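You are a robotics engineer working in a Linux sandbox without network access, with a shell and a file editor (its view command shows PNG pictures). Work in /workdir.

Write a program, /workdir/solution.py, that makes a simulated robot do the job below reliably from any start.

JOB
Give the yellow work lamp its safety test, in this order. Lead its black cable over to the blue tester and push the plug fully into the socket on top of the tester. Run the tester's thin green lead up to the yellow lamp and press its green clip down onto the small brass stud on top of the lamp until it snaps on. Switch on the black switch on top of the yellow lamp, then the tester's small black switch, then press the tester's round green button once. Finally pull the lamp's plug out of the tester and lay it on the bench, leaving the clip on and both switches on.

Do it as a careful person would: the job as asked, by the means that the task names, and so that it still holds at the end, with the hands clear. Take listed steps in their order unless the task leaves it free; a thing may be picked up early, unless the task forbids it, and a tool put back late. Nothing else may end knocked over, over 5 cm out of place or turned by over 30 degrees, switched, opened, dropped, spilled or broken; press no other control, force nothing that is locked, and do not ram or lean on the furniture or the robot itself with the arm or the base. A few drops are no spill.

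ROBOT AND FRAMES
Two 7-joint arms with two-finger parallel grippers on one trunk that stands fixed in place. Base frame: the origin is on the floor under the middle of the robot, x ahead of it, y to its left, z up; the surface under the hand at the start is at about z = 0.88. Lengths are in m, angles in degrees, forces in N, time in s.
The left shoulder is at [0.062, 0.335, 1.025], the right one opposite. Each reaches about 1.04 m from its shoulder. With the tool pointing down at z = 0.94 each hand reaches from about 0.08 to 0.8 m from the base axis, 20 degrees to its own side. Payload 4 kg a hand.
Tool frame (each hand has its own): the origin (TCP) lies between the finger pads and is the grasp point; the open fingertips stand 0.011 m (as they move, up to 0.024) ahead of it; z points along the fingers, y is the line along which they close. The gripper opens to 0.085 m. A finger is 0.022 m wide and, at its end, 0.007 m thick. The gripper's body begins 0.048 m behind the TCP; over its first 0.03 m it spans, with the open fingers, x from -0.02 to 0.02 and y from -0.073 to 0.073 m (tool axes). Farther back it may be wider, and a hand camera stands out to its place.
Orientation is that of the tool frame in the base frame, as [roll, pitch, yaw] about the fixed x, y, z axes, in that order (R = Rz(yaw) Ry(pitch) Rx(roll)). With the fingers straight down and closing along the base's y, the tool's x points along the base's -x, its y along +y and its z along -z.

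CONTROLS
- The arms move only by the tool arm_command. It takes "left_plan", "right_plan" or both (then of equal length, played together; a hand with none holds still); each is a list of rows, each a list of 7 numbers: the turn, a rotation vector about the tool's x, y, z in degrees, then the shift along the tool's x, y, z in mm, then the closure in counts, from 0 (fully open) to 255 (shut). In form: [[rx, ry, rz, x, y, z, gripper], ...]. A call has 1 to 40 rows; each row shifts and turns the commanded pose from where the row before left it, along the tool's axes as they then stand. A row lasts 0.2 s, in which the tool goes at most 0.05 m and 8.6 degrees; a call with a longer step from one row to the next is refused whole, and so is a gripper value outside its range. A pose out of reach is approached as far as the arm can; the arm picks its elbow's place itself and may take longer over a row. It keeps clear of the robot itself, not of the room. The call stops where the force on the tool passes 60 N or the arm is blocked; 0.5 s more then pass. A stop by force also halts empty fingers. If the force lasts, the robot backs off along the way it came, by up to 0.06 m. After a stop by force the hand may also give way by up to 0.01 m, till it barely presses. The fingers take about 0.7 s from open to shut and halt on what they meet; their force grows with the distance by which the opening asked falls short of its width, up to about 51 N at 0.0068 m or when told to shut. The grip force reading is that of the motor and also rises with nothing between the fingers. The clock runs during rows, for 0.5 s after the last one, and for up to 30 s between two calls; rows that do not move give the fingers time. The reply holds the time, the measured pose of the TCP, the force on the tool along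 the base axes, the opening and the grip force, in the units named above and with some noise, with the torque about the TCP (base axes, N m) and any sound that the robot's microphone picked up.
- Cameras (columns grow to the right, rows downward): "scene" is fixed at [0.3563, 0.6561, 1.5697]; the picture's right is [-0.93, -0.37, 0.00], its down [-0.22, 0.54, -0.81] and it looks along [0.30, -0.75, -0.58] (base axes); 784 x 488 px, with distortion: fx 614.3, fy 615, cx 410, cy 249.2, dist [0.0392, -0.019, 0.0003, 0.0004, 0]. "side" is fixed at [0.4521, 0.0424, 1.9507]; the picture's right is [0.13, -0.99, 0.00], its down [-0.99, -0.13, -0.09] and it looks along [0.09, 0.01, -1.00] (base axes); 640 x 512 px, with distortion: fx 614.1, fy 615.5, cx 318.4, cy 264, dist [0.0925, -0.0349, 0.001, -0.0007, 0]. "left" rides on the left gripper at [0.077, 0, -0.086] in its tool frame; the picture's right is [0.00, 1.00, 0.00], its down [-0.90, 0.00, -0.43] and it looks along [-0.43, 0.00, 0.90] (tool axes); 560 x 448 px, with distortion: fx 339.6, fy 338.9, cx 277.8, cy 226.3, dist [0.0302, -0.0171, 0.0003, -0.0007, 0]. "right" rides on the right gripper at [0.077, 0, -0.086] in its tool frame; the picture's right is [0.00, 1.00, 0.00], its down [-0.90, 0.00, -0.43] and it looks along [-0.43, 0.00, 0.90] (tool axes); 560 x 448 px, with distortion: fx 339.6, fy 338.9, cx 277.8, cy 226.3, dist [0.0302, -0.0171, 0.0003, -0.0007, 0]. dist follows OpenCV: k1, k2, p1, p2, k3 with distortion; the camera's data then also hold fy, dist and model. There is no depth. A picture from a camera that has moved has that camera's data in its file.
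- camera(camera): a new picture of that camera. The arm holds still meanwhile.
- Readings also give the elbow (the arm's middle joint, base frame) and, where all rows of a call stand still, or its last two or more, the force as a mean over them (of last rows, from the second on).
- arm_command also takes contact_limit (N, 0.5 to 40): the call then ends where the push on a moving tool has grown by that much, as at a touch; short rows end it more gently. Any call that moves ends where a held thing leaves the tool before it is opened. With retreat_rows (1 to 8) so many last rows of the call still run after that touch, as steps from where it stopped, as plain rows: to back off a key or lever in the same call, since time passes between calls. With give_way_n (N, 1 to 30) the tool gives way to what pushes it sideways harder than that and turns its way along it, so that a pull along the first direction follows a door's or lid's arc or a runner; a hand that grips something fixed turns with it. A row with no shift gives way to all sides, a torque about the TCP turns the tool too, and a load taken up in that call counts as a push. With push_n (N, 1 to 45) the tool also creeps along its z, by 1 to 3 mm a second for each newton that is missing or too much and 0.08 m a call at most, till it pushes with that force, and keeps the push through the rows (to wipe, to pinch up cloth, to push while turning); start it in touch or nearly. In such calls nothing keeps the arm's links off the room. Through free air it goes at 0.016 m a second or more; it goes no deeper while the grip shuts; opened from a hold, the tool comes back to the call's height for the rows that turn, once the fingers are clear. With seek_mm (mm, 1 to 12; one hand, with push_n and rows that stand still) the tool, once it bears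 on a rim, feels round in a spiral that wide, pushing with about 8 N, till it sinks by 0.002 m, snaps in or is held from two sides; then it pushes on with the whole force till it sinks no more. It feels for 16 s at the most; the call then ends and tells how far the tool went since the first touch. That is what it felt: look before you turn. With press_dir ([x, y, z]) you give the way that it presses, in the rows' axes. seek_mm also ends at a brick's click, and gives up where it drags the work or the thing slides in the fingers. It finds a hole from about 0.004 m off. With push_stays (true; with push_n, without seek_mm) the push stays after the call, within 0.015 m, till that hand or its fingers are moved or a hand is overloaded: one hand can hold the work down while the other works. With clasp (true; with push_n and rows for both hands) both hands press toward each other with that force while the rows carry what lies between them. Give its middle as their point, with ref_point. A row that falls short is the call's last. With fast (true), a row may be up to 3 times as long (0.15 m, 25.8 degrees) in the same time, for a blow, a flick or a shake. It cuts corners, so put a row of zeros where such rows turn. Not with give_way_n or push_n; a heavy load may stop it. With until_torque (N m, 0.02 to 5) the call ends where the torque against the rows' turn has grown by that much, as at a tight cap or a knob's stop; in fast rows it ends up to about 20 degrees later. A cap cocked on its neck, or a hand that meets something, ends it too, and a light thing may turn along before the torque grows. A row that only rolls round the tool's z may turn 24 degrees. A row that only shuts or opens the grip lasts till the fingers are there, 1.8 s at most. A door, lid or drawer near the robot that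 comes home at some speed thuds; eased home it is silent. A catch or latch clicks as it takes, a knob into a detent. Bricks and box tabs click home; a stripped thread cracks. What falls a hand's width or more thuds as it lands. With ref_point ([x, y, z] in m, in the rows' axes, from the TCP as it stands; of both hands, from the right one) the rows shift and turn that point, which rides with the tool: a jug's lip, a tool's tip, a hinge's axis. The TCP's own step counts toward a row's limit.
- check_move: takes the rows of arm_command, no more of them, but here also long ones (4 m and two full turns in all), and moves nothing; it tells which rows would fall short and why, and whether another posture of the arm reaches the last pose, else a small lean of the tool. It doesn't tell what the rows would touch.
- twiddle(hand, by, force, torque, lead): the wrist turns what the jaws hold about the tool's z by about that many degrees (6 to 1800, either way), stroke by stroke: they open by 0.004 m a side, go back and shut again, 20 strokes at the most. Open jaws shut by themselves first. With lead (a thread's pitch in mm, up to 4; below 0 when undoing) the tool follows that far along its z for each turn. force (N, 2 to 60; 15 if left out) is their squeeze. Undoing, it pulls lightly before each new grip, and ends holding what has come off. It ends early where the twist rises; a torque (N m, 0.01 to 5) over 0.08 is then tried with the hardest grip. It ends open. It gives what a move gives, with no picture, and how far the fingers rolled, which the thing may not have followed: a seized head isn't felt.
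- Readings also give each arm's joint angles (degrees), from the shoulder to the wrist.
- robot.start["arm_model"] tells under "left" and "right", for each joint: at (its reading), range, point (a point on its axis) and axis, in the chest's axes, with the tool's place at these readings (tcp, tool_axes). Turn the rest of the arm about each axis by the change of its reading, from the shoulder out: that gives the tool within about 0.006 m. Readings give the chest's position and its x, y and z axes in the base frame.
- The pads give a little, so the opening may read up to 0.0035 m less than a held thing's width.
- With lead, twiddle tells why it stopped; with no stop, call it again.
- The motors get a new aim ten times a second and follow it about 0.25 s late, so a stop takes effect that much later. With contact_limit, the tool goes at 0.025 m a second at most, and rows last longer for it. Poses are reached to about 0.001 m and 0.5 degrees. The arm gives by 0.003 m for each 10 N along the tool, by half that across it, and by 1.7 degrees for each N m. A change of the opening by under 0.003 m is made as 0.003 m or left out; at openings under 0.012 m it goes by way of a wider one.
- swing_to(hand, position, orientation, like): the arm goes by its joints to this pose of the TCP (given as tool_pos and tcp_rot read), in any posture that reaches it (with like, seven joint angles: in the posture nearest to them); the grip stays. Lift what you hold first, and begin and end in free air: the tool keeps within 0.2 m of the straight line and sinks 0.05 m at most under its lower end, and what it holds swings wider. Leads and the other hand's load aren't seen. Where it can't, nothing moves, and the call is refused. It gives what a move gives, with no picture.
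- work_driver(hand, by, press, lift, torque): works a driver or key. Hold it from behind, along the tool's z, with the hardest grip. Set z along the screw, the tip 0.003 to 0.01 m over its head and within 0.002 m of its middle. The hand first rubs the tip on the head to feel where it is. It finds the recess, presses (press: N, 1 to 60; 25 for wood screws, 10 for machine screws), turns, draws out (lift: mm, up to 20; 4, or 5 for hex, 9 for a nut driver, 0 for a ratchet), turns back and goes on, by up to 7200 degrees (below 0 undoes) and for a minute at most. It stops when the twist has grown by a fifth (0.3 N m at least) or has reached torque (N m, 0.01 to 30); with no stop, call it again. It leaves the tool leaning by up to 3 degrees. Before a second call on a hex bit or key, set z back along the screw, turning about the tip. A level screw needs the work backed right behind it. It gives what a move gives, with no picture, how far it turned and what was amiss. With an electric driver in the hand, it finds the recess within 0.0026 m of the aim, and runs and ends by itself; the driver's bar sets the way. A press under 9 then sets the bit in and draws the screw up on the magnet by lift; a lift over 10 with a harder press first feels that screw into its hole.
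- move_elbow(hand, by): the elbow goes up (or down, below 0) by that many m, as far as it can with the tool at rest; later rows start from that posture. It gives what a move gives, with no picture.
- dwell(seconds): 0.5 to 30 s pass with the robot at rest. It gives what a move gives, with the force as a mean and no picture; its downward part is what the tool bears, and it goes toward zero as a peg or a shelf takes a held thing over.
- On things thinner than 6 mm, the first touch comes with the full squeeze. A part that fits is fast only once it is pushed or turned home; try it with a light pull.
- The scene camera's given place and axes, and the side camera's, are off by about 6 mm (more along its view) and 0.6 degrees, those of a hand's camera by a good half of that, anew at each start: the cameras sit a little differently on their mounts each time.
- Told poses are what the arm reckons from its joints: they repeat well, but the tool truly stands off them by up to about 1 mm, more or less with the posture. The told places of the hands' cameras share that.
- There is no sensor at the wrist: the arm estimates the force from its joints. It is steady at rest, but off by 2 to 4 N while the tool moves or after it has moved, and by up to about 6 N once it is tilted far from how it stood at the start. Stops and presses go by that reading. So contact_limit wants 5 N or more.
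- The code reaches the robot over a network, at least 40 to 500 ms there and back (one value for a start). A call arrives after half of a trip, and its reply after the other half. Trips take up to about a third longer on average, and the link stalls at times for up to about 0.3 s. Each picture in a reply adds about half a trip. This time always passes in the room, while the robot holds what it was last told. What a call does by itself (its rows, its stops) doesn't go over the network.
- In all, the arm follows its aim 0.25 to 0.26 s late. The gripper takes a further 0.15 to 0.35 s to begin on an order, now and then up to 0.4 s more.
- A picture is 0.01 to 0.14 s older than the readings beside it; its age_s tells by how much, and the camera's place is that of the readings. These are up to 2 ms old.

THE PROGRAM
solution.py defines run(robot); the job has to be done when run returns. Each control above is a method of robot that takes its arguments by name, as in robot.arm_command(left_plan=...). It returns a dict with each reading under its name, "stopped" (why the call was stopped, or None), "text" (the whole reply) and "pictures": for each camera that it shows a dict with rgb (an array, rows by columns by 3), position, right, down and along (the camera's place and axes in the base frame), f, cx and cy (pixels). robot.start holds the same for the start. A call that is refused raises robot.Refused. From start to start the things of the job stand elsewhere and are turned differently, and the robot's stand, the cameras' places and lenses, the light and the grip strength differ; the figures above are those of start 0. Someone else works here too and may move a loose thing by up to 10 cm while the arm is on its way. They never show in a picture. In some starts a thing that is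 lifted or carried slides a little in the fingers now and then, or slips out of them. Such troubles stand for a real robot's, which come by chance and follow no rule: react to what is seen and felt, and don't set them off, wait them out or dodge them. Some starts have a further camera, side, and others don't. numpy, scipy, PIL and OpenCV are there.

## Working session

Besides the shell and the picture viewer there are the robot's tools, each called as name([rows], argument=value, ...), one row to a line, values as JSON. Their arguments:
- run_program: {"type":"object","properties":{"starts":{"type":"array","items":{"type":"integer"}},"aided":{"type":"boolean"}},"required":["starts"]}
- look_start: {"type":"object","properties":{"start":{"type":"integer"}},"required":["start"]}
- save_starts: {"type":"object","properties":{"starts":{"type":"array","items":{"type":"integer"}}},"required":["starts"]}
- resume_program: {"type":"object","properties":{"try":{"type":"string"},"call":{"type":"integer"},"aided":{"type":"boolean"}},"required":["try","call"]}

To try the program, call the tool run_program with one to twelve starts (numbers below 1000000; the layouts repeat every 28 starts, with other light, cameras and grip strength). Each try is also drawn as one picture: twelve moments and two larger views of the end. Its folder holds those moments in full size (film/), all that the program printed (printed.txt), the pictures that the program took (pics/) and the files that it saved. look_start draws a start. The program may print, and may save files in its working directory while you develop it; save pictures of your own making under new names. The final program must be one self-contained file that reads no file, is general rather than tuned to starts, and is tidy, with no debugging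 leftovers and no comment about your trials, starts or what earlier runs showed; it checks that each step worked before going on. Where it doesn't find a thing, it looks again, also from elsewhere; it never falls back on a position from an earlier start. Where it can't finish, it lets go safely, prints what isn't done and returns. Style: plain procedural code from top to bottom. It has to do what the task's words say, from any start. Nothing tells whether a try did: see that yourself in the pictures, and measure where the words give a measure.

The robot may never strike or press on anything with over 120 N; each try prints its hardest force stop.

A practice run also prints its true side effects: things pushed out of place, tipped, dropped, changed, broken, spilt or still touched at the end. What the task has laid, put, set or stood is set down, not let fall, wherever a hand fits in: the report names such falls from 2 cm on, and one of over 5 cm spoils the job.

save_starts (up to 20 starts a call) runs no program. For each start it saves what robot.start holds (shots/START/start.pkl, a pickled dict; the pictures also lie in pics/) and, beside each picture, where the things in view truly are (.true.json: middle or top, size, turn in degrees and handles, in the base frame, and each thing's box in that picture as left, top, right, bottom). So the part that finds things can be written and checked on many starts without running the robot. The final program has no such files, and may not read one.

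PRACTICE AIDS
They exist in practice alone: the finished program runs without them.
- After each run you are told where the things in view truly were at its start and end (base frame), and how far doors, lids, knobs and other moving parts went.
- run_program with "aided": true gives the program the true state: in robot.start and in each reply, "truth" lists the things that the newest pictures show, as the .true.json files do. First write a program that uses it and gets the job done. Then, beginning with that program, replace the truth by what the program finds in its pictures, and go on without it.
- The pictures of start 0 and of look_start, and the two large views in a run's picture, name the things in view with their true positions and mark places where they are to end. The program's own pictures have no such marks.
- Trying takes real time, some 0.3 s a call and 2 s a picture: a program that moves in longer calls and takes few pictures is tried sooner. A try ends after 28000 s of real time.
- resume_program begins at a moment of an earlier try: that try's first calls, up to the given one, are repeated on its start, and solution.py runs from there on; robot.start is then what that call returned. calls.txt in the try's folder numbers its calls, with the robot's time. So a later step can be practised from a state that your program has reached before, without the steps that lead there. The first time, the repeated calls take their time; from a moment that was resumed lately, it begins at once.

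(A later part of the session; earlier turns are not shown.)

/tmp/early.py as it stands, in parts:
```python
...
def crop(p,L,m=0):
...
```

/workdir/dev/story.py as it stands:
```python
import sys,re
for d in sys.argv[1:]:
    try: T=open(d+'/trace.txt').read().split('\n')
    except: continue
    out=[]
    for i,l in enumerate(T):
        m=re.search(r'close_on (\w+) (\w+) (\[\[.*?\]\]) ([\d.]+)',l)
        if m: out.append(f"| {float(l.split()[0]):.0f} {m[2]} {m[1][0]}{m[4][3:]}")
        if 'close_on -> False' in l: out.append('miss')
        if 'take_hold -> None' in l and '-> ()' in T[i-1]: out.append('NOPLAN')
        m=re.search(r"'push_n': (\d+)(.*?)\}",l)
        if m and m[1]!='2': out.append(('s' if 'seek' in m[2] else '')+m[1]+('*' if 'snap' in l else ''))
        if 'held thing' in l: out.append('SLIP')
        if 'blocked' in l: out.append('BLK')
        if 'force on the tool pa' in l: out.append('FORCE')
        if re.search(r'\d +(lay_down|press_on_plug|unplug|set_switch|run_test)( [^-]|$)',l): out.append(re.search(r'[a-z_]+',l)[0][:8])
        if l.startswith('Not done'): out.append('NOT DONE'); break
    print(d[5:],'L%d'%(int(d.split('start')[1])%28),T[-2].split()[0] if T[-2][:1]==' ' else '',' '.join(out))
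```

run_program(starts=[435,155,127,439,440])

```text
start 435: the program ran to its end; ended at 206 s after 109 calls; force stops 0; side effects: none; picture: runs/057_start435/film.png
truly, at the start (base frame, m): yellow task lamp plug middle [0.796, 0.187, 0.902], turned -40.0 degrees; test outlet on top of the appliance tester middle [0.6, -0.245, 0.958], turned 90.0 degrees; yellow task lamp middle [0.718, 0.075, 0.967], turned 167.0 degrees; yellow task lamp switch middle [0.719, 0.08, 1.06], turned to -0.0 degrees (shut 0.0, open 60.0); appliance tester power switch middle [0.565, -0.085, 0.95], turned to -0.0 degrees (shut 0.0, open 60.0); appliance tester test button middle [0.57, -0.14, 0.944], slid to -0.0 (shut 0.0, open 0.004); red task lamp switch middle [0.645, 0.38, 1.06], turned to -0.0 degrees (shut 0.0, open 60.0); red task lamp middle [0.65, 0.38, 0.967], turned -90.0 degrees; green earth clip middle [0.52, 0.07, 0.897], turned -90.0 degrees; earth test lead middle [0.459, -0.084, 0.883]; white flex offcut middle [0.382, -0.025, 0.883]; electrician bench first drawer middle [0.526, 0.159, 0.762], slid to 0.0 (shut 0.0, open 0.34); voltage pen switch middle [0.417, -0.383, 0.908], turned to -0.0 degrees (shut 0.0, open 60.0)
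truly, at the end (base frame, m): yellow task lamp plug middle [0.6, -0.245, 0.979], turned 90.0 degrees; test outlet on top of the appliance tester middle [0.6, -0.245, 0.958], turned 90.0 degrees; yellow task lamp middle [0.718, 0.075, 0.967], turned 167.0 degrees; yellow task lamp switch middle [0.719, 0.08, 1.06], turned to -0.0 degrees (shut 0.0, open 60.0); appliance tester power switch middle [0.565, -0.085, 0.95], turned to -0.0 degrees (shut 0.0, open 60.0); appliance tester test button middle [0.57, -0.14, 0.944], slid to -0.0 (shut 0.0, open 0.004); red task lamp switch middle [0.645, 0.38, 1.06], turned to -0.0 degrees (shut 0.0, open 60.0); heat gun dial middle [0.505, -0.65, 1.095], turned to 0.0 degrees (shut 0.0, open 120.0); voltage pen switch middle [0.417, -0.383, 0.908], turned to -0.0 degrees (shut 0.0, open 60.0); red task lamp middle [0.65, 0.38, 0.967], turned -90.0 degrees; voltage pen middle [0.407, -0.435, 0.891], turned 170.0 degrees; ceiling rose middle [0.76, 0.36, 1.467], turned -89.0 degrees; cross screwdriver middle [0.753, -0.3, 1.465], turned -92.0 degrees; ceiling rose middle [0.76, 0.26, 1.467], turned -89.0 degrees; ceiling rose middle [0.76, 0.16, 1.467], turned -88.0 degrees; flat screwdriver middle [0.82, -0.3, 1.465], turned -92.0 degrees
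truly, parts that move: yellow task lamp switch turns from 0 (shut) to 60 (open) degrees: -0 at the start, -0 to -0 on the way, -0 at the end; appliance tester power switch turns from 0 (shut) to 60 (open) degrees: -0 at the start, -0 to -0 on the way, -0 at the end; appliance tester test button slides from 0 (shut) to 4 (open) mm: -0 at the start, -0 to -0 on the way, -0 at the end; red task lamp switch turns from 0 (shut) to 60 (open) degrees: -0 at the start, -0 to -0 on the way, -0 at the end; electrician bench first drawer slides from 0 (shut) to 340 (open) mm: 0 at the start, 0 to 0 on the way, 0 at the end; voltage pen switch turns from 0 (shut) to 60 (open) degrees: -0 at the start, -0 to -0 on the way, -0 at the end; heat gun dial turns from 0 (shut) to 120 (open) degrees: 0 at the start, 0 to 0 on the way, 0 at the end; electrician bench second drawer slides from 0 (shut) to 340 (open) mm: 0 at the start, 0 to 0 on the way, 0 at the end
Done: find the tester and the lamp
Done: plug the lamp into the tester
Done: keep both switches off till the clip is on
Not done: snap the clip onto the stud
Not done: keep both switches off till their turn
Not done: switch the lamp on
Not done: switch the tester on
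Not done: press the test button
Not done: unplug the lamp and lay the plug on the bench
Not done: see that the clip and both switches are still on

start 155: the program ran to its end; ended at 209 s after 112 calls; force stops 0; side effects: none; picture: runs/057_start155/film.png
truly, at the start (base frame, m): yellow task lamp plug middle [0.796, 0.187, 0.902], turned -40.0 degrees; test outlet on top of the appliance tester middle [0.6, -0.245, 0.958], turned 90.0 degrees; yellow task lamp middle [0.718, 0.075, 0.967], turned 167.0 degrees; yellow task lamp switch middle [0.719, 0.08, 1.06], turned to -0.0 degrees (shut 0.0, open 60.0); appliance tester power switch middle [0.565, -0.085, 0.95], turned to -0.0 degrees (shut 0.0, open 60.0); appliance tester test button middle [0.57, -0.14, 0.944], slid to -0.0 (shut 0.0, open 0.004); red task lamp switch middle [0.645, 0.38, 1.06], turned to -0.0 degrees (shut 0.0, open 60.0); red task lamp middle [0.65, 0.38, 0.967], turned -90.0 degrees; green earth clip middle [0.52, 0.07, 0.897], turned -90.0 degrees; earth test lead middle [0.459, -0.084, 0.883]; white flex offcut middle [0.382, -0.025, 0.883]; voltage pen switch middle [0.417, -0.383, 0.908], turned to -0.0 degrees (shut 0.0, open 60.0); electrician bench first drawer middle [0.526, 0.159, 0.762], slid to 0.0 (shut 0.0, open 0.34)
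truly, at the end (base frame, m): yellow task lamp plug middle [0.6, -0.245, 0.979], turned 90.0 degrees; test outlet on top of the appliance tester middle [0.6, -0.245, 0.958], turned 90.0 degrees; yellow task lamp middle [0.718, 0.075, 0.967], turned 167.0 degrees; yellow task lamp switch middle [0.719, 0.08, 1.06], turned to -0.0 degrees (shut 0.0, open 60.0); appliance tester power switch middle [0.565, -0.085, 0.95], turned to -0.0 degrees (shut 0.0, open 60.0); appliance tester test button middle [0.57, -0.14, 0.944], slid to -0.0 (shut 0.0, open 0.004); red task lamp switch middle [0.645, 0.38, 1.06], turned to -0.0 degrees (shut 0.0, open 60.0); heat gun dial middle [0.505, -0.65, 1.095], turned to 0.0 degrees (shut 0.0, open 120.0); voltage pen switch middle [0.417, -0.383, 0.908], turned to -0.0 degrees (shut 0.0, open 60.0); red task lamp middle [0.65, 0.38, 0.967], turned -90.0 degrees; voltage pen middle [0.407, -0.435, 0.891], turned 170.0 degrees; ceiling rose middle [0.76, 0.26, 1.467], turned -89.0 degrees; ceiling rose middle [0.76, 0.16, 1.467], turned -88.0 degrees
truly, parts that move: yellow task lamp switch turns from 0 (shut) to 60 (open) degrees: -0 at the start, -0 to -0 on the way, -0 at the end; appliance tester power switch turns from 0 (shut) to 60 (open) degrees: -0 at the start, -0 to -0 on the way, -0 at the end; appliance tester test button slides from 0 (shut) to 4 (open) mm: -0 at the start, -0 to -0 on the way, -0 at the end; red task lamp switch turns from 0 (shut) to 60 (open) degrees: -0 at the start, -0 to -0 on the way, -0 at the end; voltage pen switch turns from 0 (shut) to 60 (open) degrees: -0 at the start, -0 to -0 on the way, -0 at the end; electrician bench first drawer slides from 0 (shut) to 340 (open) mm: 0 at the start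, 0 to 0 on the way, 0 at the end; heat gun dial turns from 0 (shut) to 120 (open) degrees: 0 at the start, 0 to 0 on the way, 0 at the end; electrician bench second drawer slides from 0 (shut) to 340 (open) mm: 0 at the start, 0 to 0 on the way, 0 at the end
Done: find the tester and the lamp
Done: plug the lamp into the tester
Done: keep both switches off till the clip is on
Not done: snap the clip onto the stud
Not done: keep both switches off till their turn
Not done: switch the lamp on
Not done: switch the tester on
Not done: press the test button
Not done: unplug the lamp and lay the plug on the bench
Not done: see that the clip and both switches are still on

start 127: the program ran to its end; ended at 210 s after 113 calls; force stops 0; side effects: none; picture: runs/057_start127/film.png
truly, at the start (base frame, m): yellow task lamp plug middle [0.796, 0.187, 0.902], turned -40.0 degrees; test outlet on top of the appliance tester middle [0.6, -0.245, 0.958], turned 90.0 degrees; yellow task lamp middle [0.718, 0.075, 0.967], turned 167.0 degrees; yellow task lamp switch middle [0.719, 0.08, 1.06], turned to -0.0 degrees (shut 0.0, open 60.0); appliance tester power switch middle [0.565, -0.085, 0.95], turned to -0.0 degrees (shut 0.0, open 60.0); appliance tester test button middle [0.57, -0.14, 0.944], slid to -0.0 (shut 0.0, open 0.004); voltage pen switch middle [0.417, -0.383, 0.908], turned to -0.0 degrees (shut 0.0, open 60.0); voltage pen middle [0.407, -0.435, 0.891], turned 170.0 degrees; earth test lead middle [0.459, -0.084, 0.883]; white flex offcut middle [0.382, -0.025, 0.883]; electrician bench second drawer middle [0.526, -0.362, 0.762], slid to 0.0 (shut 0.0, open 0.34); green earth clip middle [0.52, 0.07, 0.897], turned -90.0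 degrees; red task lamp switch middle [0.645, 0.38, 1.06], turned to -0.0 degrees (shut 0.0, open 60.0)
truly, at the end (base frame, m): yellow task lamp plug middle [0.6, -0.245, 0.979], turned 90.0 degrees; test outlet on top of the appliance tester middle [0.6, -0.245, 0.958], turned 90.0 degrees; yellow task lamp middle [0.718, 0.075, 0.967], turned 167.0 degrees; yellow task lamp switch middle [0.719, 0.08, 1.06], turned to -0.0 degrees (shut 0.0, open 60.0); appliance tester power switch middle [0.565, -0.085, 0.95], turned to -0.0 degrees (shut 0.0, open 60.0); appliance tester test button middle [0.57, -0.14, 0.944], slid to -0.0 (shut 0.0, open 0.004); red task lamp switch middle [0.645, 0.38, 1.06], turned to -0.0 degrees (shut 0.0, open 60.0); voltage pen switch middle [0.417, -0.383, 0.908], turned to -0.0 degrees (shut 0.0, open 60.0); red task lamp middle [0.65, 0.38, 0.967], turned -90.0 degrees; voltage pen middle [0.407, -0.435, 0.891], turned 170.0 degrees; cross screwdriver middle [0.753, -0.3, 1.465], turned -92.0 degrees; ceiling rose middle [0.76, 0.36, 1.467], turned -89.0 degrees; ceiling rose middle [0.76, 0.26, 1.467], turned -89.0 degrees; ceiling rose middle [0.76, 0.16, 1.467], turned -88.0 degrees
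truly, parts that move: yellow task lamp switch turns from 0 (shut) to 60 (open) degrees: -0 at the start, -0 to -0 on the way, -0 at the end; appliance tester power switch turns from 0 (shut) to 60 (open) degrees: -0 at the start, -0 to -0 on the way, -0 at the end; appliance tester test button slides from 0 (shut) to 4 (open) mm: -0 at the start, -0 to -0 on the way, -0 at the end; voltage pen switch turns from 0 (shut) to 60 (open) degrees: -0 at the start, -0 to -0 on the way, -0 at the end; electrician bench second drawer slides from 0 (shut) to 340 (open) mm: 0 at the start, 0 to 0 on the way, 0 at the end; red task lamp switch turns from 0 (shut) to 60 (open) degrees: -0 at the start, -0 to -0 on the way, -0 at the end; electrician bench first drawer slides from 0 (shut) to 340 (open) mm: 0 at the start, 0 to 0 on the way, 0 at the end
Done: find the tester and the lamp
Done: plug the lamp into the tester
Done: keep both switches off till the clip is on
Not done: snap the clip onto the stud
Not done: keep both switches off till their turn
Not done: switch the lamp on
Not done: switch the tester on
Not done: press the test button
Not done: unplug the lamp and lay the plug on the bench
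Not done: see that the clip and both switches are still on

start 439: the program ran to its end; ended at 271 s after 114 calls; force stops 1, the hardest at 67 N; side effects: task lamp cord is still touched; picture: runs/057_start439/film.png
truly, at the start (base frame, m): yellow task lamp plug middle [0.792, 0.241, 0.902], turned 73.0 degrees; test outlet on top of the appliance tester middle [0.55, -0.195, 0.958], turned 90.0 degrees; yellow task lamp middle [0.746, 0.103, 0.967], turned -162.0 degrees; yellow task lamp switch middle [0.744, 0.108, 1.06], turned to -0.0 degrees (shut 0.0, open 60.0); appliance tester power switch middle [0.515, -0.035, 0.95], turned to -0.0 degrees (shut 0.0, open 60.0); appliance tester test button middle [0.52, -0.09, 0.944], slid to -0.0 (shut 0.0, open 0.004); voltage pen switch middle [0.367, -0.333, 0.908], turned to -0.0 degrees (shut 0.0, open 60.0); voltage pen middle [0.357, -0.385, 0.891], turned 170.0 degrees; heat gun dial middle [0.455, -0.6, 1.095], turned to 0.0 degrees (shut 0.0, open 120.0); electrician bench second drawer middle [0.476, -0.312, 0.762], slid to 0.0 (shut 0.0, open 0.34); earth test lead middle [0.409, -0.034, 0.883]; red task lamp switch middle [0.595, 0.43, 1.06], turned to -0.0 degrees (shut 0.0, open 60.0); heat gun lead middle [0.712, -0.528, 1.041]; white flex offcut middle [0.332, 0.025, 0.883]
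truly, at the end (base frame, m): yellow task lamp plug middle [0.55, -0.195, 0.979], turned 90.0 degrees; test outlet on top of the appliance tester middle [0.55, -0.195, 0.958], turned 90.0 degrees; yellow task lamp middle [0.736, -0.005, 0.967], turned -148.0 degrees; yellow task lamp switch middle [0.733, -0.001, 1.06], turned to -0.0 degrees (shut 0.0, open 60.0); appliance tester power switch middle [0.515, -0.035, 0.95], turned to -0.0 degrees (shut 0.0, open 60.0); appliance tester test button middle [0.52, -0.09, 0.944], slid to -0.0 (shut 0.0, open 0.004); yellow task lamp lead middle [0.612, -0.123, 1.008]; red task lamp switch middle [0.595, 0.43, 1.06], turned to -0.0 degrees (shut 0.0, open 60.0); voltage pen switch middle [0.367, -0.333, 0.908], turned to -0.0 degrees (shut 0.0, open 60.0); earth test lead middle [0.409, -0.034, 0.883]; voltage pen middle [0.357, -0.385, 0.891], turned 170.0 degrees; appliance tester lead middle [0.757, -0.199, 0.917]; appliance tester plug middle [0.841, -0.17, 1.04], turned -90.0 degrees; ceiling rose middle [0.71, 0.31, 1.467], turned -89.0 degrees; ceiling rose middle [0.71, 0.41, 1.467], turned -89.0 degrees; red task lamp middle [0.6, 0.43, 0.967], turned -90.0 degrees
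truly, parts that move: yellow task lamp switch turns from 0 (shut) to 60 (open) degrees: -0 at the start, -0 to -0 on the way, -0 at the end; appliance tester power switch turns from 0 (shut) to 60 (open) degrees: -0 at the start, -0 to -0 on the way, -0 at the end; appliance tester test button slides from 0 (shut) to 4 (open) mm: -0 at the start, -0 to -0 on the way, -0 at the end; voltage pen switch turns from 0 (shut) to 60 (open) degrees: -0 at the start, -0 to -0 on the way, -0 at the end; heat gun dial turns from 0 (shut) to 120 (open) degrees: 0 at the start, 0 to 0 on the way, 0 at the end; electrician bench second drawer slides from 0 (shut) to 340 (open) mm: 0 at the start, 0 to 0 on the way, 0 at the end; red task lamp switch turns from 0 (shut) to 60 (open) degrees: -0 at the start, -0 to -0 on the way, -0 at the end; electrician bench first drawer slides from 0 (shut) to 340 (open) mm: 0 at the start, 0 to 0 on the way, 0 at the end
Done: find the tester and the lamp
Done: plug the lamp into the tester
Done: keep both switches off till the clip is on
Not done: snap the clip onto the stud
Not done: keep both switches off till their turn
Not done: switch the lamp on
Not done: switch the tester on
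Not done: press the test button
Not done: unplug the lamp and lay the plug on the bench
Not done: see that the clip and both switches are still on

start 440: the program ran to its end; ended at 537 s after 217 calls; force stops 1, the hardest at 75 N; side effects: task lamp tipped; picture: runs/057_start440/film.png
truly, at the start (base frame, m): yellow task lamp plug middle [0.742, 0.139, 0.898], turned -145.0 degrees; test outlet on top of the appliance tester middle [0.55, -0.245, 0.958], turned 90.0 degrees; yellow task lamp middle [0.765, 0.007, 0.967], turned -55.0 degrees; yellow task lamp switch middle [0.761, 0.004, 1.06], turned to -0.0 degrees (shut 0.0, open 60.0); appliance tester power switch middle [0.515, -0.085, 0.95], turned to -0.0 degrees (shut 0.0, open 60.0); appliance tester test button middle [0.52, -0.14, 0.944], slid to -0.0 (shut 0.0, open 0.004); red task lamp switch middle [0.595, 0.38, 1.06], turned to -0.0 degrees (shut 0.0, open 60.0); red task lamp middle [0.6, 0.38, 0.967], turned -90.0 degrees; green earth clip middle [0.47, 0.07, 0.897], turned -90.0 degrees; earth test lead middle [0.409, -0.084, 0.883]; electrician bench first drawer middle [0.476, 0.16, 0.762], slid to 0.0 (shut 0.0, open 0.34); voltage pen switch middle [0.367, -0.382, 0.908], turned to -0.0 degrees (shut 0.0, open 60.0); white flex offcut middle [0.332, -0.025, 0.883]; yellow task lamp lead middle [0.695, 0.136, 0.92]; cross screwdriver middle [0.703, -0.3, 1.465], turned -92.0 degrees; red task lamp lead middle [0.747, 0.319, 0.899]
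truly, at the end (base frame, m): yellow task lamp plug middle [0.55, -0.245, 0.979], turned 90.0 degrees; test outlet on top of the appliance tester middle [0.55, -0.245, 0.958], turned 90.0 degrees; yellow task lamp middle [0.381, -0.319, 0.945], turned -19.0 degrees; yellow task lamp switch middle [0.363, -0.407, 0.925], turned to 0.1 degrees (shut 0.0, open 60.0); appliance tester power switch middle [0.515, -0.085, 0.95], turned to -0.0 degrees (shut 0.0, open 60.0); appliance tester test button middle [0.52, -0.14, 0.944], slid to -0.0 (shut 0.0, open 0.004); red task lamp switch middle [0.595, 0.38, 1.06], turned to -0.0 degrees (shut 0.0, open 60.0); yellow task lamp lead middle [0.585, -0.192, 1.03]; heat gun dial middle [0.456, -0.65, 1.095], turned to 0.0 degrees (shut 0.0, open 120.0); ceiling rose middle [0.71, 0.36, 1.467], turned -89.0 degrees; cross screwdriver middle [0.703, -0.3, 1.465], turned -92.0 degrees; red task lamp middle [0.6, 0.38, 0.967], turned -90.0 degrees; ceiling rose middle [0.71, 0.26, 1.467], turned -89.0 degrees; voltage pen switch middle [0.325, -0.246, 0.908], turned to -0.0 degrees (shut 0.0, open 60.0); ceiling rose middle [0.71, 0.16, 1.467], turned -88.0 degrees; voltage pen middle [0.296, -0.291, 0.891], turned 147.0 degrees
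truly, parts that move: yellow task lamp switch turns from 0 (shut) to 60 (open) degrees: -0 at the start, -0 to 0.2 on the way, 0.1 at the end; appliance tester power switch turns from 0 (shut) to 60 (open) degrees: -0 at the start, -0 to -0 on the way, -0 at the end; appliance tester test button slides from 0 (shut) to 4 (open) mm: -0 at the start, -0 to -0 on the way, -0 at the end; red task lamp switch turns from 0 (shut) to 60 (open) degrees: -0 at the start, -0 to -0 on the way, -0 at the end; electrician bench first drawer slides from 0 (shut) to 340 (open) mm: 0 at the start, 0 to 0 on the way, 0 at the end; voltage pen switch turns from 0 (shut) to 60 (open) degrees: -0 at the start, -0 to -0 on the way, -0 at the end; heat gun dial turns from 0 (shut) to 120 (open) degrees: 0 at the start, 0 to 0 on the way, 0 at the end; electrician bench second drawer slides from 0 (shut) to 340 (open) mm: 0 at the start, 0 to 0 on the way, 0 at the end
Done: find the tester and the lamp
Done: plug the lamp into the tester
Done: keep both switches off till the clip is on
Not done: snap the clip onto the stud
Not done: keep both switches off till their turn
Not done: switch the lamp on
Not done: switch the tester on
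Not done: press the test button
Not done: unplug the lamp and lay the plug on the bench
Not done: see that the clip and both switches are still on
```

```bash
cd /workdir && python3 dev/story.py runs/057*; for r in runs/057_start439 runs/057_start440; do echo $r; sed -n '/close_on left plug/,$p' $r/trace.txt | grep -v " pic \| fit \|best_find\|pose_in\|likely_pl\|stud_ev\|socket_is\|cable_near\|map_cable\| LR \| move_ \|swing" | cut -c1-200 | grep -v "carry_by ->" | head -48; done
```

```text
057_start127 L15 209.8 | 52 plug l10 lay_down | 145 plug r36 25 45* NOT DONE
057_start155 L15 209.2 | 53 plug l10 lay_down | 137 plug r36 s15 25 45* NOT DONE
057_start435 L15 205.6 | 54 plug l10 lay_down | 134 plug r36 25 45* NOT DONE
057_start439 L19 271.2 | 68 plug l36 lay_down | 181 plug r36 25 45 press_on 25 45* BLK NOT DONE
057_start440 L20 537.2 | 71 plug r10 lay_down | 270 plug r10 lay_down FORCE | 469 plug r36 25 45* NOT DONE
runs/057_start439
  67.8    close_on left plug [[0.0, 7.8, 13.5] [-180.0, -30.0, -90.0]] 0.036
  67.8      spread_cable left plug [[788.9, 242.6, 926.5] [179.2, -21.8, -16.1]] 0.036
  70.3        #27 arm_c L 6 {'contact_limit': 6} [776.1, 247.8, 958.8] [179.5, -21.8, -16.0] q [11, 46, 16, 58, -21, 57, 22] F [-1.6, 0.1, 0.9] w 0.0 
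  72.1        #28 arm_c L 1  [776.7, 247.6, 957.8] [179.4, -21.7, -16.0] q [11, 46, 16, 57, -20, 58, 22] F [0.4, -0.9, -1.2] w 0.058 
  72.1      spread_cable -> None
  74.5      #29 arm_c L 8 {'contact_limit': 12} [788.9, 243.5, 926.1] [179.4, -21.7, -16.0] q [11, 50, 16, 57, -21, 55, 22] F [-0.2, -0.3, -0.5] w 0.058 
  76.6      #30 arm_c L 1  [788.8, 243.6, 926.5] [179.4, -21.7, -16.0] q [11, 50, 16, 57, -21, 55, 22] F [-0.4, -0.1, -0.3] w 0.036 
  76.6    close_on -> True
  76.6  take_hold -> left cpu 4.3
  76.6  insert_plug left
  76.6    best_goal left plug (([[549.6, -194.2, 988.9] [-0.0, 0.1, 90.1]],0),([[549.6, -194.2, 988.9] [0.0, -0.1, -89.9]],4),([[389.5, -84.6, 897.3] [0.0, -90.0, 0.0]],31.339)..218) -> [[589.2, 95.7,
  82.1    #31 arm_c L 6  [778.1, 246.5, 978.0] [179.4, -21.7, -16.0] q [11, 46, 16, 54, -20, 61, 21] F [-0.3, -1.0, -1.6] w 0.036 
  82.1    lead_round_lamp left [[549.6, -194.2, 988.9] [-0.0, 0.1, 90.1]]
  82.1      carry_by left ([0.647, 0.148, 0.97],[0.647, 0.148, 1.01],[0.647, 0.148, 1.06]..9) [[549.6, -194.2, 988.9] [-0.0, 0.1, 90.1]]
  85.4        #32 arm_c L 10  [614.7, 162.8, 984.1] [179.4, -21.5, -15.9] q [30, 26, 20, 90, -14, 45, 11] F [1.5, 0.0, -2.2] w 0.036 
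  85.4        travel left [[614.2, 161.6, 984.6] [179.4, -21.7, -16.0]] [[-0.002, 0.0, 0.019, 0.028]] -> True
  85.4      carry_by left ([0.655, 0.044, 0.97],[0.655, 0.044, 1.01],[0.655, 0.044, 1.06]..9) [[549.6, -194.2, 988.9] [-0.0, 0.1, 90.1]]
  90.1        #37 arm_c L 8  [624.1, 30.6, 1023.5] [179.6, -21.2, -15.9] q [42, 32, 21, 71, -9, 57, -6] F [-0.2, -0.1, -0.9] w 0.036 
  90.1        travel left [[623.8, 30.1, 1024.6] [179.4, -21.5, -15.9]] [[-0.002, 0.0, 0.019, 0.028]] -> True
  90.1    lead_round_lamp -> None cpu 1.0
  90.1  insert_plug -> False cpu 4.3
  90.1  put_away left plug (([[549.6, -194.2, 988.9] [-0.0, 0.1, 90.1]],0),([[549.6, -194.2, 988.9] [0.0, -0.1, -89.9]],4))
  90.1    lay_down left plug (([[549.6, -194.2, 988.9] [-0.0, 0.1, 90.1]],0),([[549.6, -194.2, 988.9] [0.0, -0.1, -89.9]],4))
  90.1      best_goal left plug (([[389.5, -84.6, 897.3] [0.0, -90.0, 0.0]],11.339),([[389.5, -84.6, 897.3] [45.0, -90.0, 0.0]],10.437),([[389.5, -84.6, 897.3] [90.0, -90.0, 0.0]],10.338)..216) -> [[5
  99.9      #42 arm_c L 17  [589.1, 88.4, 943.8] [180.0, -30.1, 90.2] q [52, 61, 50, 43, -14, 98, -108] F [-1.6, -1.3, -1.4] w 0.036 
 102.0      travel left [[589.2, 87.9, 943.9] [180.0, -30.0, 90.0]] [[-0.002, 0.0, 0.019, 0.028]] -> True
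 104.4      #44 arm_c L 17 {'contact_limit': 6} [589.2, 88.6, 928.5] [180.0, -30.0, 90.0] q [44, 57, 21, 44, 8, 96, -120] F [-2.5, 0.2, -0.8] w 0.036 ['stopped in row 8 (left hand): the force on the t
 106.0      #45 arm_c L 1  [589.2, 88.7, 928.5] [180.0, -30.0, 90.0] q [44, 57, 21, 44, 8, 96, -120] F [-2.1, 0.2, -1.5] w 0.0576 
 108.1      #46 arm_c L 6  [589.6, 65.9, 982.6] [180.0, -30.0, 90.1] q [43, 59, 21, 30, 8, 108, -118] F [-1.3, -1.1, -1.7] w 0.0576 
 108.1      travel left [[589.2, 51.1, 1038.5] [180.0, -30.0, 90.0]] -> False cpu 2.5
 108.1    lay_down -> None cpu 6.2
 108.1    survey
 115.2      #47 arm_c L 16  [419.8, 359.4, 1270.0] [-179.9, -35.0, -0.1] q [24, -18, 19, 89, 8, 73, -4] F [-0.6, -2.0, -2.4] w 0.0853 
 115.2      travel left [[420.0, 360.0, 1270.0] [180.0, -35.0, 0.0]] -> True cpu 0.6
 137.6      find_lamp (v50,v51,v53..10)
 137.6      find_lamp -> True
 137.6    survey -> None cpu 1.2
 137.6  put_away -> None cpu 7.4
 137.6  find_loose plug
 142.2    #65 arm_c L 13  [546.1, 96.1, 1052.8] [-179.8, -20.1, -0.1] q [3, 26, -44, 84, 34, 65, -53] F [-0.9, -0.1, 1.1] w 0.0853 
 143.9    travel left [[545.8, 96.4, 1052.8] [180.0, -20.0, 0.0]] None -> True
 147.8    #68 arm_c L 10  [536.2, 4.4, 1012.6] [179.8, -50.1, 60.1] q [58, 52, 6, 51, 41, 99, -115] F [-2.2, -2.7, -2.2] w 0.0853 
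 147.8    travel left [[536.0, 4.2, 1012.6] [180.0, -50.0, 60.0]] None -> True
 147.8      WINDING 289
 147.8  find_loose -> True cpu 14.3
 147.8  take_hold plug (([[549.6, -194.2, 988.9] [-0.0, 0.1, 90.1]],0),([[549.6, -194.2, 988.9] [0.0, -0.1, -89.9]],4))
 147.8    plan_carry plug (([[549.6, -194.2, 988.9] [-0.0, 0.1, 90.1]],0),([[549.6, -194.2, 988.9] [0.0, -0.1, -89.9]],4)) -> ((right,[[0.0, 19.8, 12.8] [180.0, 40.0, 90.0]],0.036),(right,[[0.0, 16.8,
 171.1    #70 arm_c L 16  [419.8, 360.5, 1270.3] [-179.8, -35.0, -0.2] q [30, -19, 22, 89, 12, 74, -7] F [0.2, -1.7, -2.3] w 0.0853 
runs/057_start440
```

```bash
cd /workdir && python3 - <<'E'
from PIL import Image, ImageDraw
import glob,os
def pics(d):
    cams=[(int(l.split()[0]),float(l.split()[1])) for l in open(d+'/calls.txt') if l[0].isdigit() and l.split()[3]=='camera']
    ps=[p for p in sorted(glob.glob(d+'/pics/*.png')) if not os.path.basename(p).startswith('000')]
    return list(zip(cams,ps))
cells=[]
for d in ('runs/057_start439','runs/057_start440'):
    ps=pics(d); cam='side' if any('side' in p for _,p in ps) else 'scene'
    for (n,t),p in [x for x in ps if cam in x[1]][:10]:
        im=Image.open(p).convert('RGB')
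        if 'side' in p: im=im.crop((160,80,520,440))
        else: w,h=im.size; im=im.crop(((w-h)//2,0,(w+h)//2,h))
        im=im.resize((400,400),Image.LANCZOS); ImageDraw.Draw(im).text((3,3),f'{d[-3:]} #{n} {t}s',fill=(0,255,255)); cells.append(im)
W=Image.new('RGB',(2000,400*-(-len(cells)//5)))
for i,im in enumerate(cells): W.paste(im,(400*(i%5),400*(i//5)))
W.save('/tmp/a.png')
E
```

```text
(no output)
```

View /tmp/a.png

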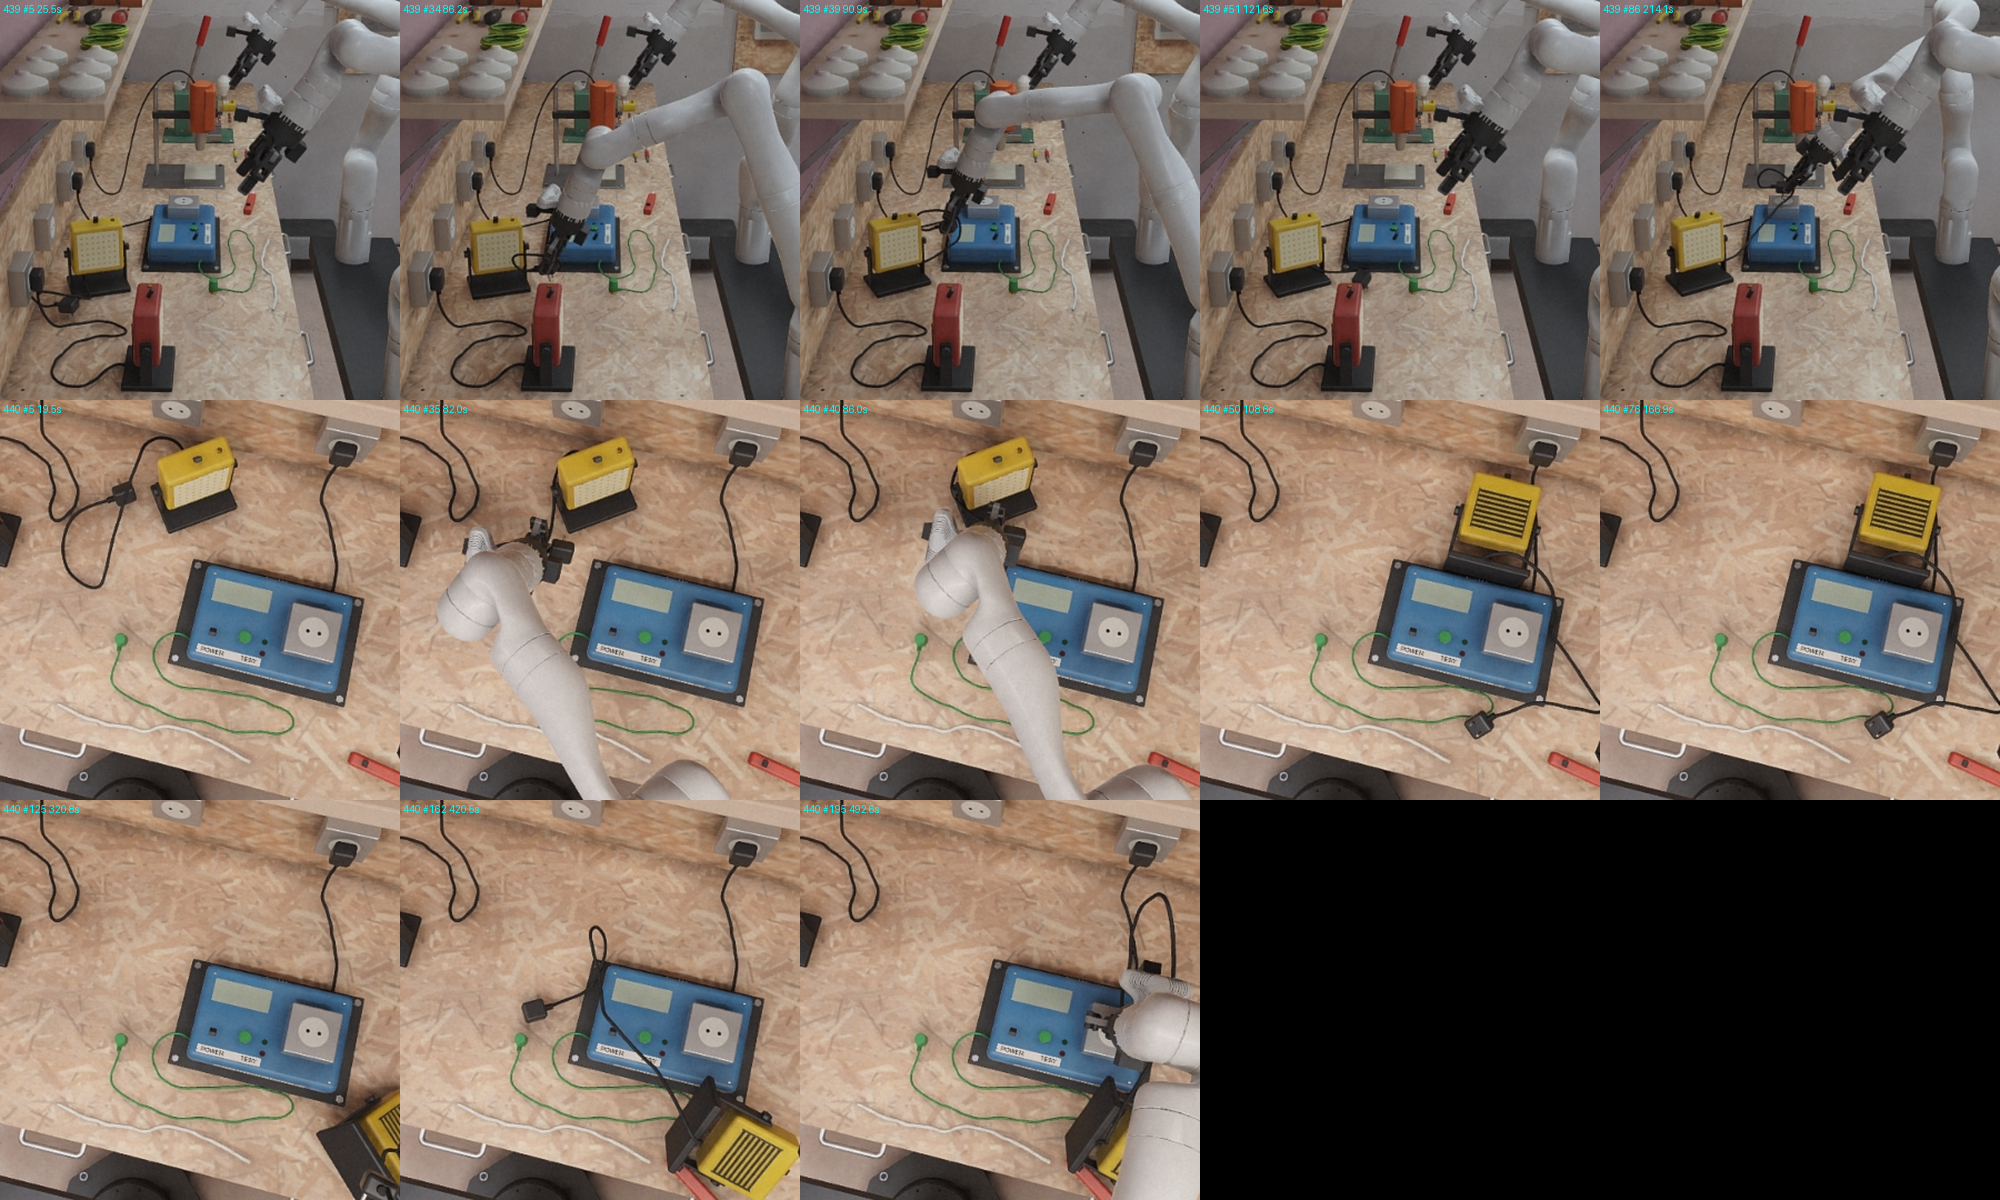

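```bash
cd /workdir && f='grep -v " pic \| fit \|best_find\|pose_in\|likely_pl\|stud_ev\|socket_is\|cable_near\|map_cable\| LR \|swing"'; sed -n '/close_on right plug/,$p' runs/057_start440/trace.txt | eval $f | cut -c1-230 | grep -v "carry_by ->" | head -24; echo; sed -n '/close_on right plug/,$p' runs/057_start439/trace.txt | eval $f | cut -c1-230 | grep -v "carry_by ->" | head -60
```

```text
  71.0    close_on right plug [[-8.4, -41.1, 15.6] [-148.4, 17.2, -79.7]] 0.010
  74.9      #30 arm_c R 14 {'contact_limit': 12} [700.4, 159.8, 913.3] [135.0, 14.9, 111.4] q [42, 55, -12, 62, 66, 42, 28] F [-2.0, 0.8, 4.3] w 0.032 
  76.4      #31 arm_c R 1  [701.1, 159.3, 912.8] [134.7, 15.2, 111.4] q [43, 55, -12, 63, 66, 41, 27] F [2.0, 1.8, 1.9] w 0.0109 
  76.4    close_on -> True
  76.4  take_hold -> right cpu 6.2
  76.4  insert_plug right
  78.3    #32 arm_c R 6  [678.3, 156.6, 955.1] [135.0, 15.2, 111.5] q [43, 50, -14, 65, 64, 45, 30] F [2.0, 1.9, -1.2] w 0.0102 
  78.3    lead_round_lamp right [[549.4, -244.8, 989.0] [0.0, -0.0, 90.1]]
  78.3      carry_by right ([0.655, 0.025, 0.97],[0.655, 0.025, 1.01],[0.655, 0.025, 1.06]..9) [[549.4, -244.8, 989.0] [0.0, -0.0, 90.1]]
  81.4        #33 arm_c R 10  [611.9, 63.5, 995.0] [152.5, 2.0, 87.7] q [35, 42, -20, 63, 40, 65, 26] F [1.1, 0.1, -0.4] w 0.0102 
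  81.4        travel right [[612.5, 63.2, 995.8] [152.5, 2.0, 87.4]] [[-0.031, 0.003, 0.034, 0.028]] -> True
  81.4      carry_by right ([0.671, -0.051, 0.97],[0.671, -0.051, 1.01],[0.671, -0.051, 1.06]..9) [[549.4, -244.8, 989.0] [0.0, -0.0, 90.1]]
  85.4        #38 arm_c R 7  [656.5, -16.0, 994.9] [152.6, 1.9, 87.8] q [25, 40, -21, 68, 38, 59, 33] F [0.3, 2.5, -1.2] w 0.0102 
  85.4        travel right [[657.6, -16.6, 995.8] [152.5, 2.0, 87.7]] [[-0.031, 0.003, 0.034, 0.028]] -> True
  85.4    lead_round_lamp -> None cpu 0.9
  85.4  insert_plug -> False cpu 0.9
  85.4  put_away right plug (([[549.4, -244.8, 989.0] [0.0, -0.0, 90.1]],0),([[549.4, -244.8, 989.0] [-0.0, 0.0, -89.9]],4))
  85.4    lay_down right plug (([[549.4, -244.8, 989.0] [0.0, -0.0, 90.1]],0),([[549.4, -244.8, 989.0] [-0.0, 0.0, -89.9]],4))
  85.4      best_goal right plug (([[389.2, -135.0, 897.7] [0.0, -90.0, 0.0]],11.487),([[389.2, -135.0, 897.7] [45.0, -90.0, 0.0]],10.679),([[389.2, -135.0, 897.7] [90.0, -90.0, 0.0]],10.134)..192) -> [[699.2, -134.6, 911.0] [0.0,
  95.2      #43 arm_c R 21  [721.1, -169.9, 945.5] [-148.5, 17.4, -34.5] q [-9, 54, -18, 53, -22, 70, -34] F [-1.4, 1.7, 1.1] w 0.0102 
  95.2      travel right [[722.4, -169.6, 946.6] [-148.4, 17.2, -34.7]] [[-0.031, 0.003, 0.034, 0.028]] -> True
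  97.8      #44 arm_c R 17 {'contact_limit': 6} [721.1, -168.4, 928.5] [-148.5, 17.3, -34.5] q [-9, 54, -18, 55, -22, 67, -33] F [-1.1, 0.8, 1.6] w 0.0102 ['stopped in row 9 (right hand): the force on the tool changed']
  99.4      #45 arm_c R 1  [721.7, -169.5, 927.6] [-148.5, 17.3, -34.5] q [-9, 54, -18, 55, -22, 67, -33] F [1.7, 1.0, 2.3] w 0.0326 
 101.5      #46 arm_c R 6  [717.2, -194.7, 980.2] [-148.5, 17.2, -34.5] q [-11, 52, -18, 51, -22, 75, -34] F [1.1, -1.6, -0.4] w 0.0326 

 181.2    close_on right plug [[0.0, 19.8, 12.8] [180.0, 40.0, 90.0]] 0.036
 181.2      spread_cable right plug [[586.4, 104.0, 929.7] [-179.8, 14.4, -118.5]] 0.036
 184.0        #75 arm_c R 7 {'contact_limit': 6} [582.3, 97.3, 958.8] [-180.0, 14.5, -118.8] q [36, 45, 0, 57, -6, 65, -153] F [-1.1, -0.4, 5.1] w 0.0 
 185.8        #76 arm_c R 1  [582.7, 98.0, 957.5] [179.9, 14.4, -118.8] q [36, 45, 0, 57, -6, 65, -153] F [0.1, -0.4, 0.4] w 0.058 
 185.8      spread_cable -> None
 188.0      #77 arm_c R 7 {'contact_limit': 12} [586.3, 103.5, 930.2] [179.9, 14.4, -118.8] q [36, 47, 0, 58, -7, 62, -153] F [-2.1, -1.3, 1.9] w 0.058 
 189.7      #78 arm_c R 1  [586.1, 103.3, 930.7] [-180.0, 14.5, -118.7] q [36, 47, 0, 58, -7, 62, -153] F [-2.5, -1.2, 4.4] w 0.036 
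 189.7    close_on -> True
 189.7  take_hold -> right cpu 6.7
 189.7  insert_plug right
 189.7    best_goal right plug (([[549.6, -194.2, 988.9] [-0.0, 0.1, 90.1]],0),([[549.6, -194.2, 988.9] [0.0, -0.1, -89.9]],4),([[389.5, -84.6, 897.3] [0.0, -90.0, 0.0]],36.339)..178) -> [[549.6, -194.2, 988.9] [-0.0, 0.1, 90.1]]
 195.0    #79 arm_c R 6  [582.1, 97.1, 983.7] [179.9, 14.4, -118.7] q [36, 44, -2, 54, -5, 69, -154] F [-1.0, 0.6, 0.5] w 0.036 
 195.0    lead_round_lamp right [[549.6, -194.2, 988.9] [-0.0, 0.1, 90.1]]
 195.0    lead_round_lamp -> None
 195.0    lead_over_lever right [[549.6, -194.2, 988.9] [-0.0, 0.1, 90.1]]
 195.0    lead_over_lever -> None
 195.0    bring_in_low right [[549.6, -194.2, 988.9] [-0.0, 0.1, 90.1]]
 204.4      #80 arm_c R 40  [536.4, -77.1, 1019.1] [170.5, 37.4, 162.2] q [16, 20, -35, 105, 60, 47, 81] F [1.5, 0.3, 1.5] w 0.0364 
 205.8      #81 arm_c R 3  [529.3, -83.9, 1013.8] [-179.9, 40.0, 179.9] q [13, 19, -38, 109, 64, 44, 89] F [1.3, -0.9, 0.9] w 0.0364 
 207.2      #82 move_ R 0  [529.5, -83.8, 1013.9] [-179.9, 40.1, 179.9] q [18, 18, -30, 109, 62, 42, 91] F [0.1, 0.5, -0.7] w 0.0364 
 207.2      travel right [[529.6, -84.2, 1013.5] [-179.9, 40.0, -179.8]] [[-0.004, 0.0, 0.026, 0.028]] -> True cpu 0.6
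 207.2      check_hold right plug (v83)
 207.2      check_hold -> True
 213.2      #84 arm_c R 13 {'contact_limit': 15} [530.2, -194.4, 1029.1] [180.0, 39.6, 179.7] q [0, 8, -29, 117, 49, 28, 113] F [2.5, 2.7, -0.2] w 0.0364 
 213.2    bring_in_low -> True cpu 0.7
 220.3    #89 arm_c L 17  [587.4, -52.4, 1123.3] [179.9, -60.1, -104.9] q [7, 46, -10, 53, -53, 86, 96] F [0.8, -1.2, -1.3] w 0.0853 
 220.3    travel left [[587.5, -52.0, 1123.7] [-180.0, -60.0, -105.0]] None -> True cpu 0.9
 220.3    check_hold right plug (v91,v90)
 220.3    check_hold -> True
 222.5    #92 arm_c R 2  [529.0, -193.4, 1027.2] [-179.6, 38.4, -179.8] q [0, 8, -30, 116, 47, 30, 116] F [0.7, 1.7, 0.2] w 0.0364 
 222.5    settle_at right [[529.2, -194.0, 1027.3] [-179.8, 38.4, -179.6]] -> True
 222.5    push_plug_home right
 225.2      #93 arm_c R 14 {'contact_limit': 8} [528.5, -194.6, 1015.5] [-179.5, 38.6, -179.5] q [1, 9, -29, 118, 51, 28, 112] F [1.1, -0.3, 2.7] w 0.0364 ['stopped in row 9 (right hand): the force on the tool changed']
 227.4      #94 arm_c R 7 {'push_n': 25} [528.2, -194.8, 1010.1] [-179.6, 39.5, -179.5] q [2, 9, -27, 120, 56, 26, 107] F [-8.7, -6.7, 24.9] w 0.036 
 229.6      #95 arm_c R 7 {'push_n': 45} [528.1, -194.2, 1006.7] [-179.4, 40.3, -179.6] q [4, 10, -26, 120, 60, 26, 102] F [-10.6, -7.0, 40.5] w 0.036 
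 231.9      #96 arm_c R 7  [528.4, -194.3, 1005.2] [-179.6, 40.8, -179.8] q [5, 10, -25, 121, 62, 25, 100] F [-11.3, -6.9, 46.6] w 0.036 
 233.7      #97 arm_c R 5 {'push_n': 2} [529.8, -194.3, 1006.1] [-179.6, 38.4, -179.8] q [2, 10, -28, 119, 54, 27, 109] F [0.7, -0.7, 1.3] w 0.036 
 235.3      #98 arm_c R 1  [529.9, -193.9, 1006.5] [-179.7, 38.4, -179.8] q [2, 10, -28, 118, 54, 27, 109] F [2.0, 0.8, 2.2] w 0.0516 
 237.3      #99 arm_c R 6  [502.5, -193.6, 1056.3] [-179.6, 38.4, -179.9] q [-2, 2, -32, 116, 37, 33, 125] F [3.3, 1.5, 0.2] w 0.052 
 237.3    push_plug_home -> True
 237.3  insert_plug -> True cpu 5.2
 237.3  WINDING 54
 237.3  press_on_plug
 243.5    #102 arm_c L 17  [418.7, 360.0, 1270.0] [179.9, -35.2, 0.1] q [-7, -16, 2, 89, -5, 73, 9] F [0.9, -0.6, -1.6] w 0.0853 
 243.5    travel left [[420.0, 360.0, 1270.0] [180.0, -35.0, 0.0]] -> True
 250.2    #103 arm_c R 27  [549.6, -194.4, 1079.0] [180.0, -0.1, -14.8] q [12, 28, -6, 64, 3, 88, -32] F [2.0, 2.1, 2.1] w 0.0044 
 250.2    travel right [[549.8, -194.3, 1078.4] [180.0, 0.0, -15.0]] -> True
 251.8    #104 arm_c R 4  [549.4, -193.8, 1039.7] [180.0, -0.1, -14.8] q [12, 28, -6, 71, 3, 81, -32] F [0.8, 1.0, 1.1] w 0.0044 
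 253.7    #105 arm_c R 12 {'contact_limit': 10} [549.6, -194.6, 1035.0] [179.9, 0.0, -14.8] q [12, 28, -6, 71, 3, 81, -32] F [-1.0, -1.3, 4.4] w 0.0044 ['stopped in row 5 (right hand): the force on the tool changed']
 255.9    #106 arm_c R 7 {'push_n': 25} [549.9, -192.0, 1029.5] [-179.6, -0.4, -14.7] q [12, 28, -6, 72, 3, 79, -32] F [-3.5, 2.7, 24.9] w 0.0044 
 258.1    #107 arm_c R 7 {'push_n': 45} [549.8, -192.1, 1025.2] [-179.4, -0.8, -14.8] q [12, 28, -6, 74, 3, 78, -32] F [-4.2, 0.0, 43.6] w 0.0044 ['heard: snap']
 260.0    #108 arm_c R 5 {'push_n': 2} [550.0, -193.9, 1025.4] [180.0, 0.0, -14.8] q [12, 29, -6, 72, 3, 79, -32] F [0.5, 1.1, 1.6] w 0.0044 
 261.8    #109 arm_c R 5  [550.3, -193.0, 1093.5] [-179.8, 0.0, -14.6] q [12, 28, -5, 61, 2, 91, -32] F [3.7, 2.5, -3.5] w 0.0044 
 261.8  press_on_plug -> None cpu 1.1
 261.8  WINDING 55
Done: plug the lamp into the tester
 261.8  still_off
 261.8  still_off -> True
Done: keep both switches off till the clip is on
 261.8  look_at_switch tester
```

```bash
cd /workdir && f='grep -v " pic \| fit \|best_find\|pose_in\|likely_pl\|stud_ev\|socket_is\|cable_near\|map_cable\| LR "'; sed -n '/#46 arm_c/,$p' runs/057_start440/trace.txt | eval $f | cut -c1-230 | head -14; echo; sed -n '/look_at_switch tester/,$p' runs/057_start439/trace.txt | cut -c1-260; python3 - <<'E'
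from PIL import Image, ImageDraw
import glob
fs=sorted(glob.glob('/workdir/runs/057_start440/film/*.png'))[1:4]+sorted(glob.glob('/workdir/runs/057_start439/film/*.png'))[-3:]
W=Image.new('RGB',(1920,800))
for i,f in enumerate(fs): im=Image.open(f).convert('RGB'); ImageDraw.Draw(im).text((3,3),f[-22:],fill=(0,255,255)); W.paste(im,(640*(i%3),400*(i//3)))
W.save('/tmp/a.png')
E
```

```text
 101.5      #46 arm_c R 6  [717.2, -194.7, 980.2] [-148.5, 17.2, -34.5] q [-11, 52, -18, 51, -22, 75, -34] F [1.1, -1.6, -0.4] w 0.0326 
 103.3      #47 arm_c R 4  [714.7, -212.3, 1033.2] [-148.5, 17.2, -34.5] q [-11, 50, -17, 44, -22, 83, -37] F [-0.2, 0.9, 0.2] w 0.0326 
 103.3      travel right [[714.6, -211.5, 1034.6] [-148.5, 17.3, -34.5]] -> True
 103.3    lay_down -> None cpu 3.9
 103.3    survey
 108.0      #48 arm_c R 17  [418.8, -358.9, 1269.5] [179.8, -35.1, 0.0] q [-22, -16, -7, 89, -10, 73, 14] F [0.6, 0.4, 0.2] w 0.0851 ['heard: thud']
 108.0      travel right [[420.0, -360.0, 1270.0] [180.0, -35.0, 0.0]] -> True cpu 0.6
 123.1      find_lamp (v49,v50,v52..10)
 123.1      find_lamp -> False
 123.1    survey -> None cpu 1.1
 123.1  put_away -> None cpu 5.0
 123.1  find_loose plug
 124.9    #64 arm_c R 3  [418.6, -358.6, 1269.6] [179.5, -35.1, 0.1] q [-125, 22, -144, 88, 24, 76, -16] F [1.8, 1.1, -1.7] w 0.0851 
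 128.9    #65 arm_c R 13  [654.4, -132.8, 1050.7] [-179.8, -20.2, -0.1] q [-138, -36, -136, 67, -23, 66, -2] F [0.6, 0.9, 0.5] w 0.0851 

 261.8  look_at_switch tester
 264.9    #112 arm_c R 3  [550.3, -193.1, 1093.6] [-179.9, 0.0, -14.7] q [12, 28, -5, 61, 2, 91, -32] F [3.5, 2.2, -3.3] w 0.0044 
 268.0    #113 arm_c R 7  [512.9, -73.9, 1067.6] [174.7, -24.8, -14.5] q [41, 22, -3, 81, 27, 71, -67] F [8.2, -8.6, -2.1] w 0.0044 ['stopped in row 7 (right hand): the arm was blocked; the comm']
 268.0    travel right [[477.4, -23.1, 1073.3] [180.0, -20.0, -15.0]] None -> False
 268.0  look_at_switch -> None
Not done: snap the clip onto the stud
Not done: keep both switches off till their turn
Not done: switch the lamp on
Not done: switch the tester on
Not done: press the test button
Not done: unplug the lamp and lay the plug on the bench
Not done: see that the clip and both switches are still on
 271.2  #114 arm_c R 11  [496.9, -204.2, 1131.5] [178.5, -28.0, -6.7] q [26, 2, -1, 95, 19, 61, -40] F [10.4, 2.1, -11.5] w 0.0044 ['stopped in row 7 (right hand): the force on the tool passed ']
 271.2  ELBOW OFF 0.146 predicted [21, -18, 18, 89, 7, 73, -3]
 271.2  travel right [[420.0, -360.0, 1270.0] [180.0, -35.0, 0.0]] -> False
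```

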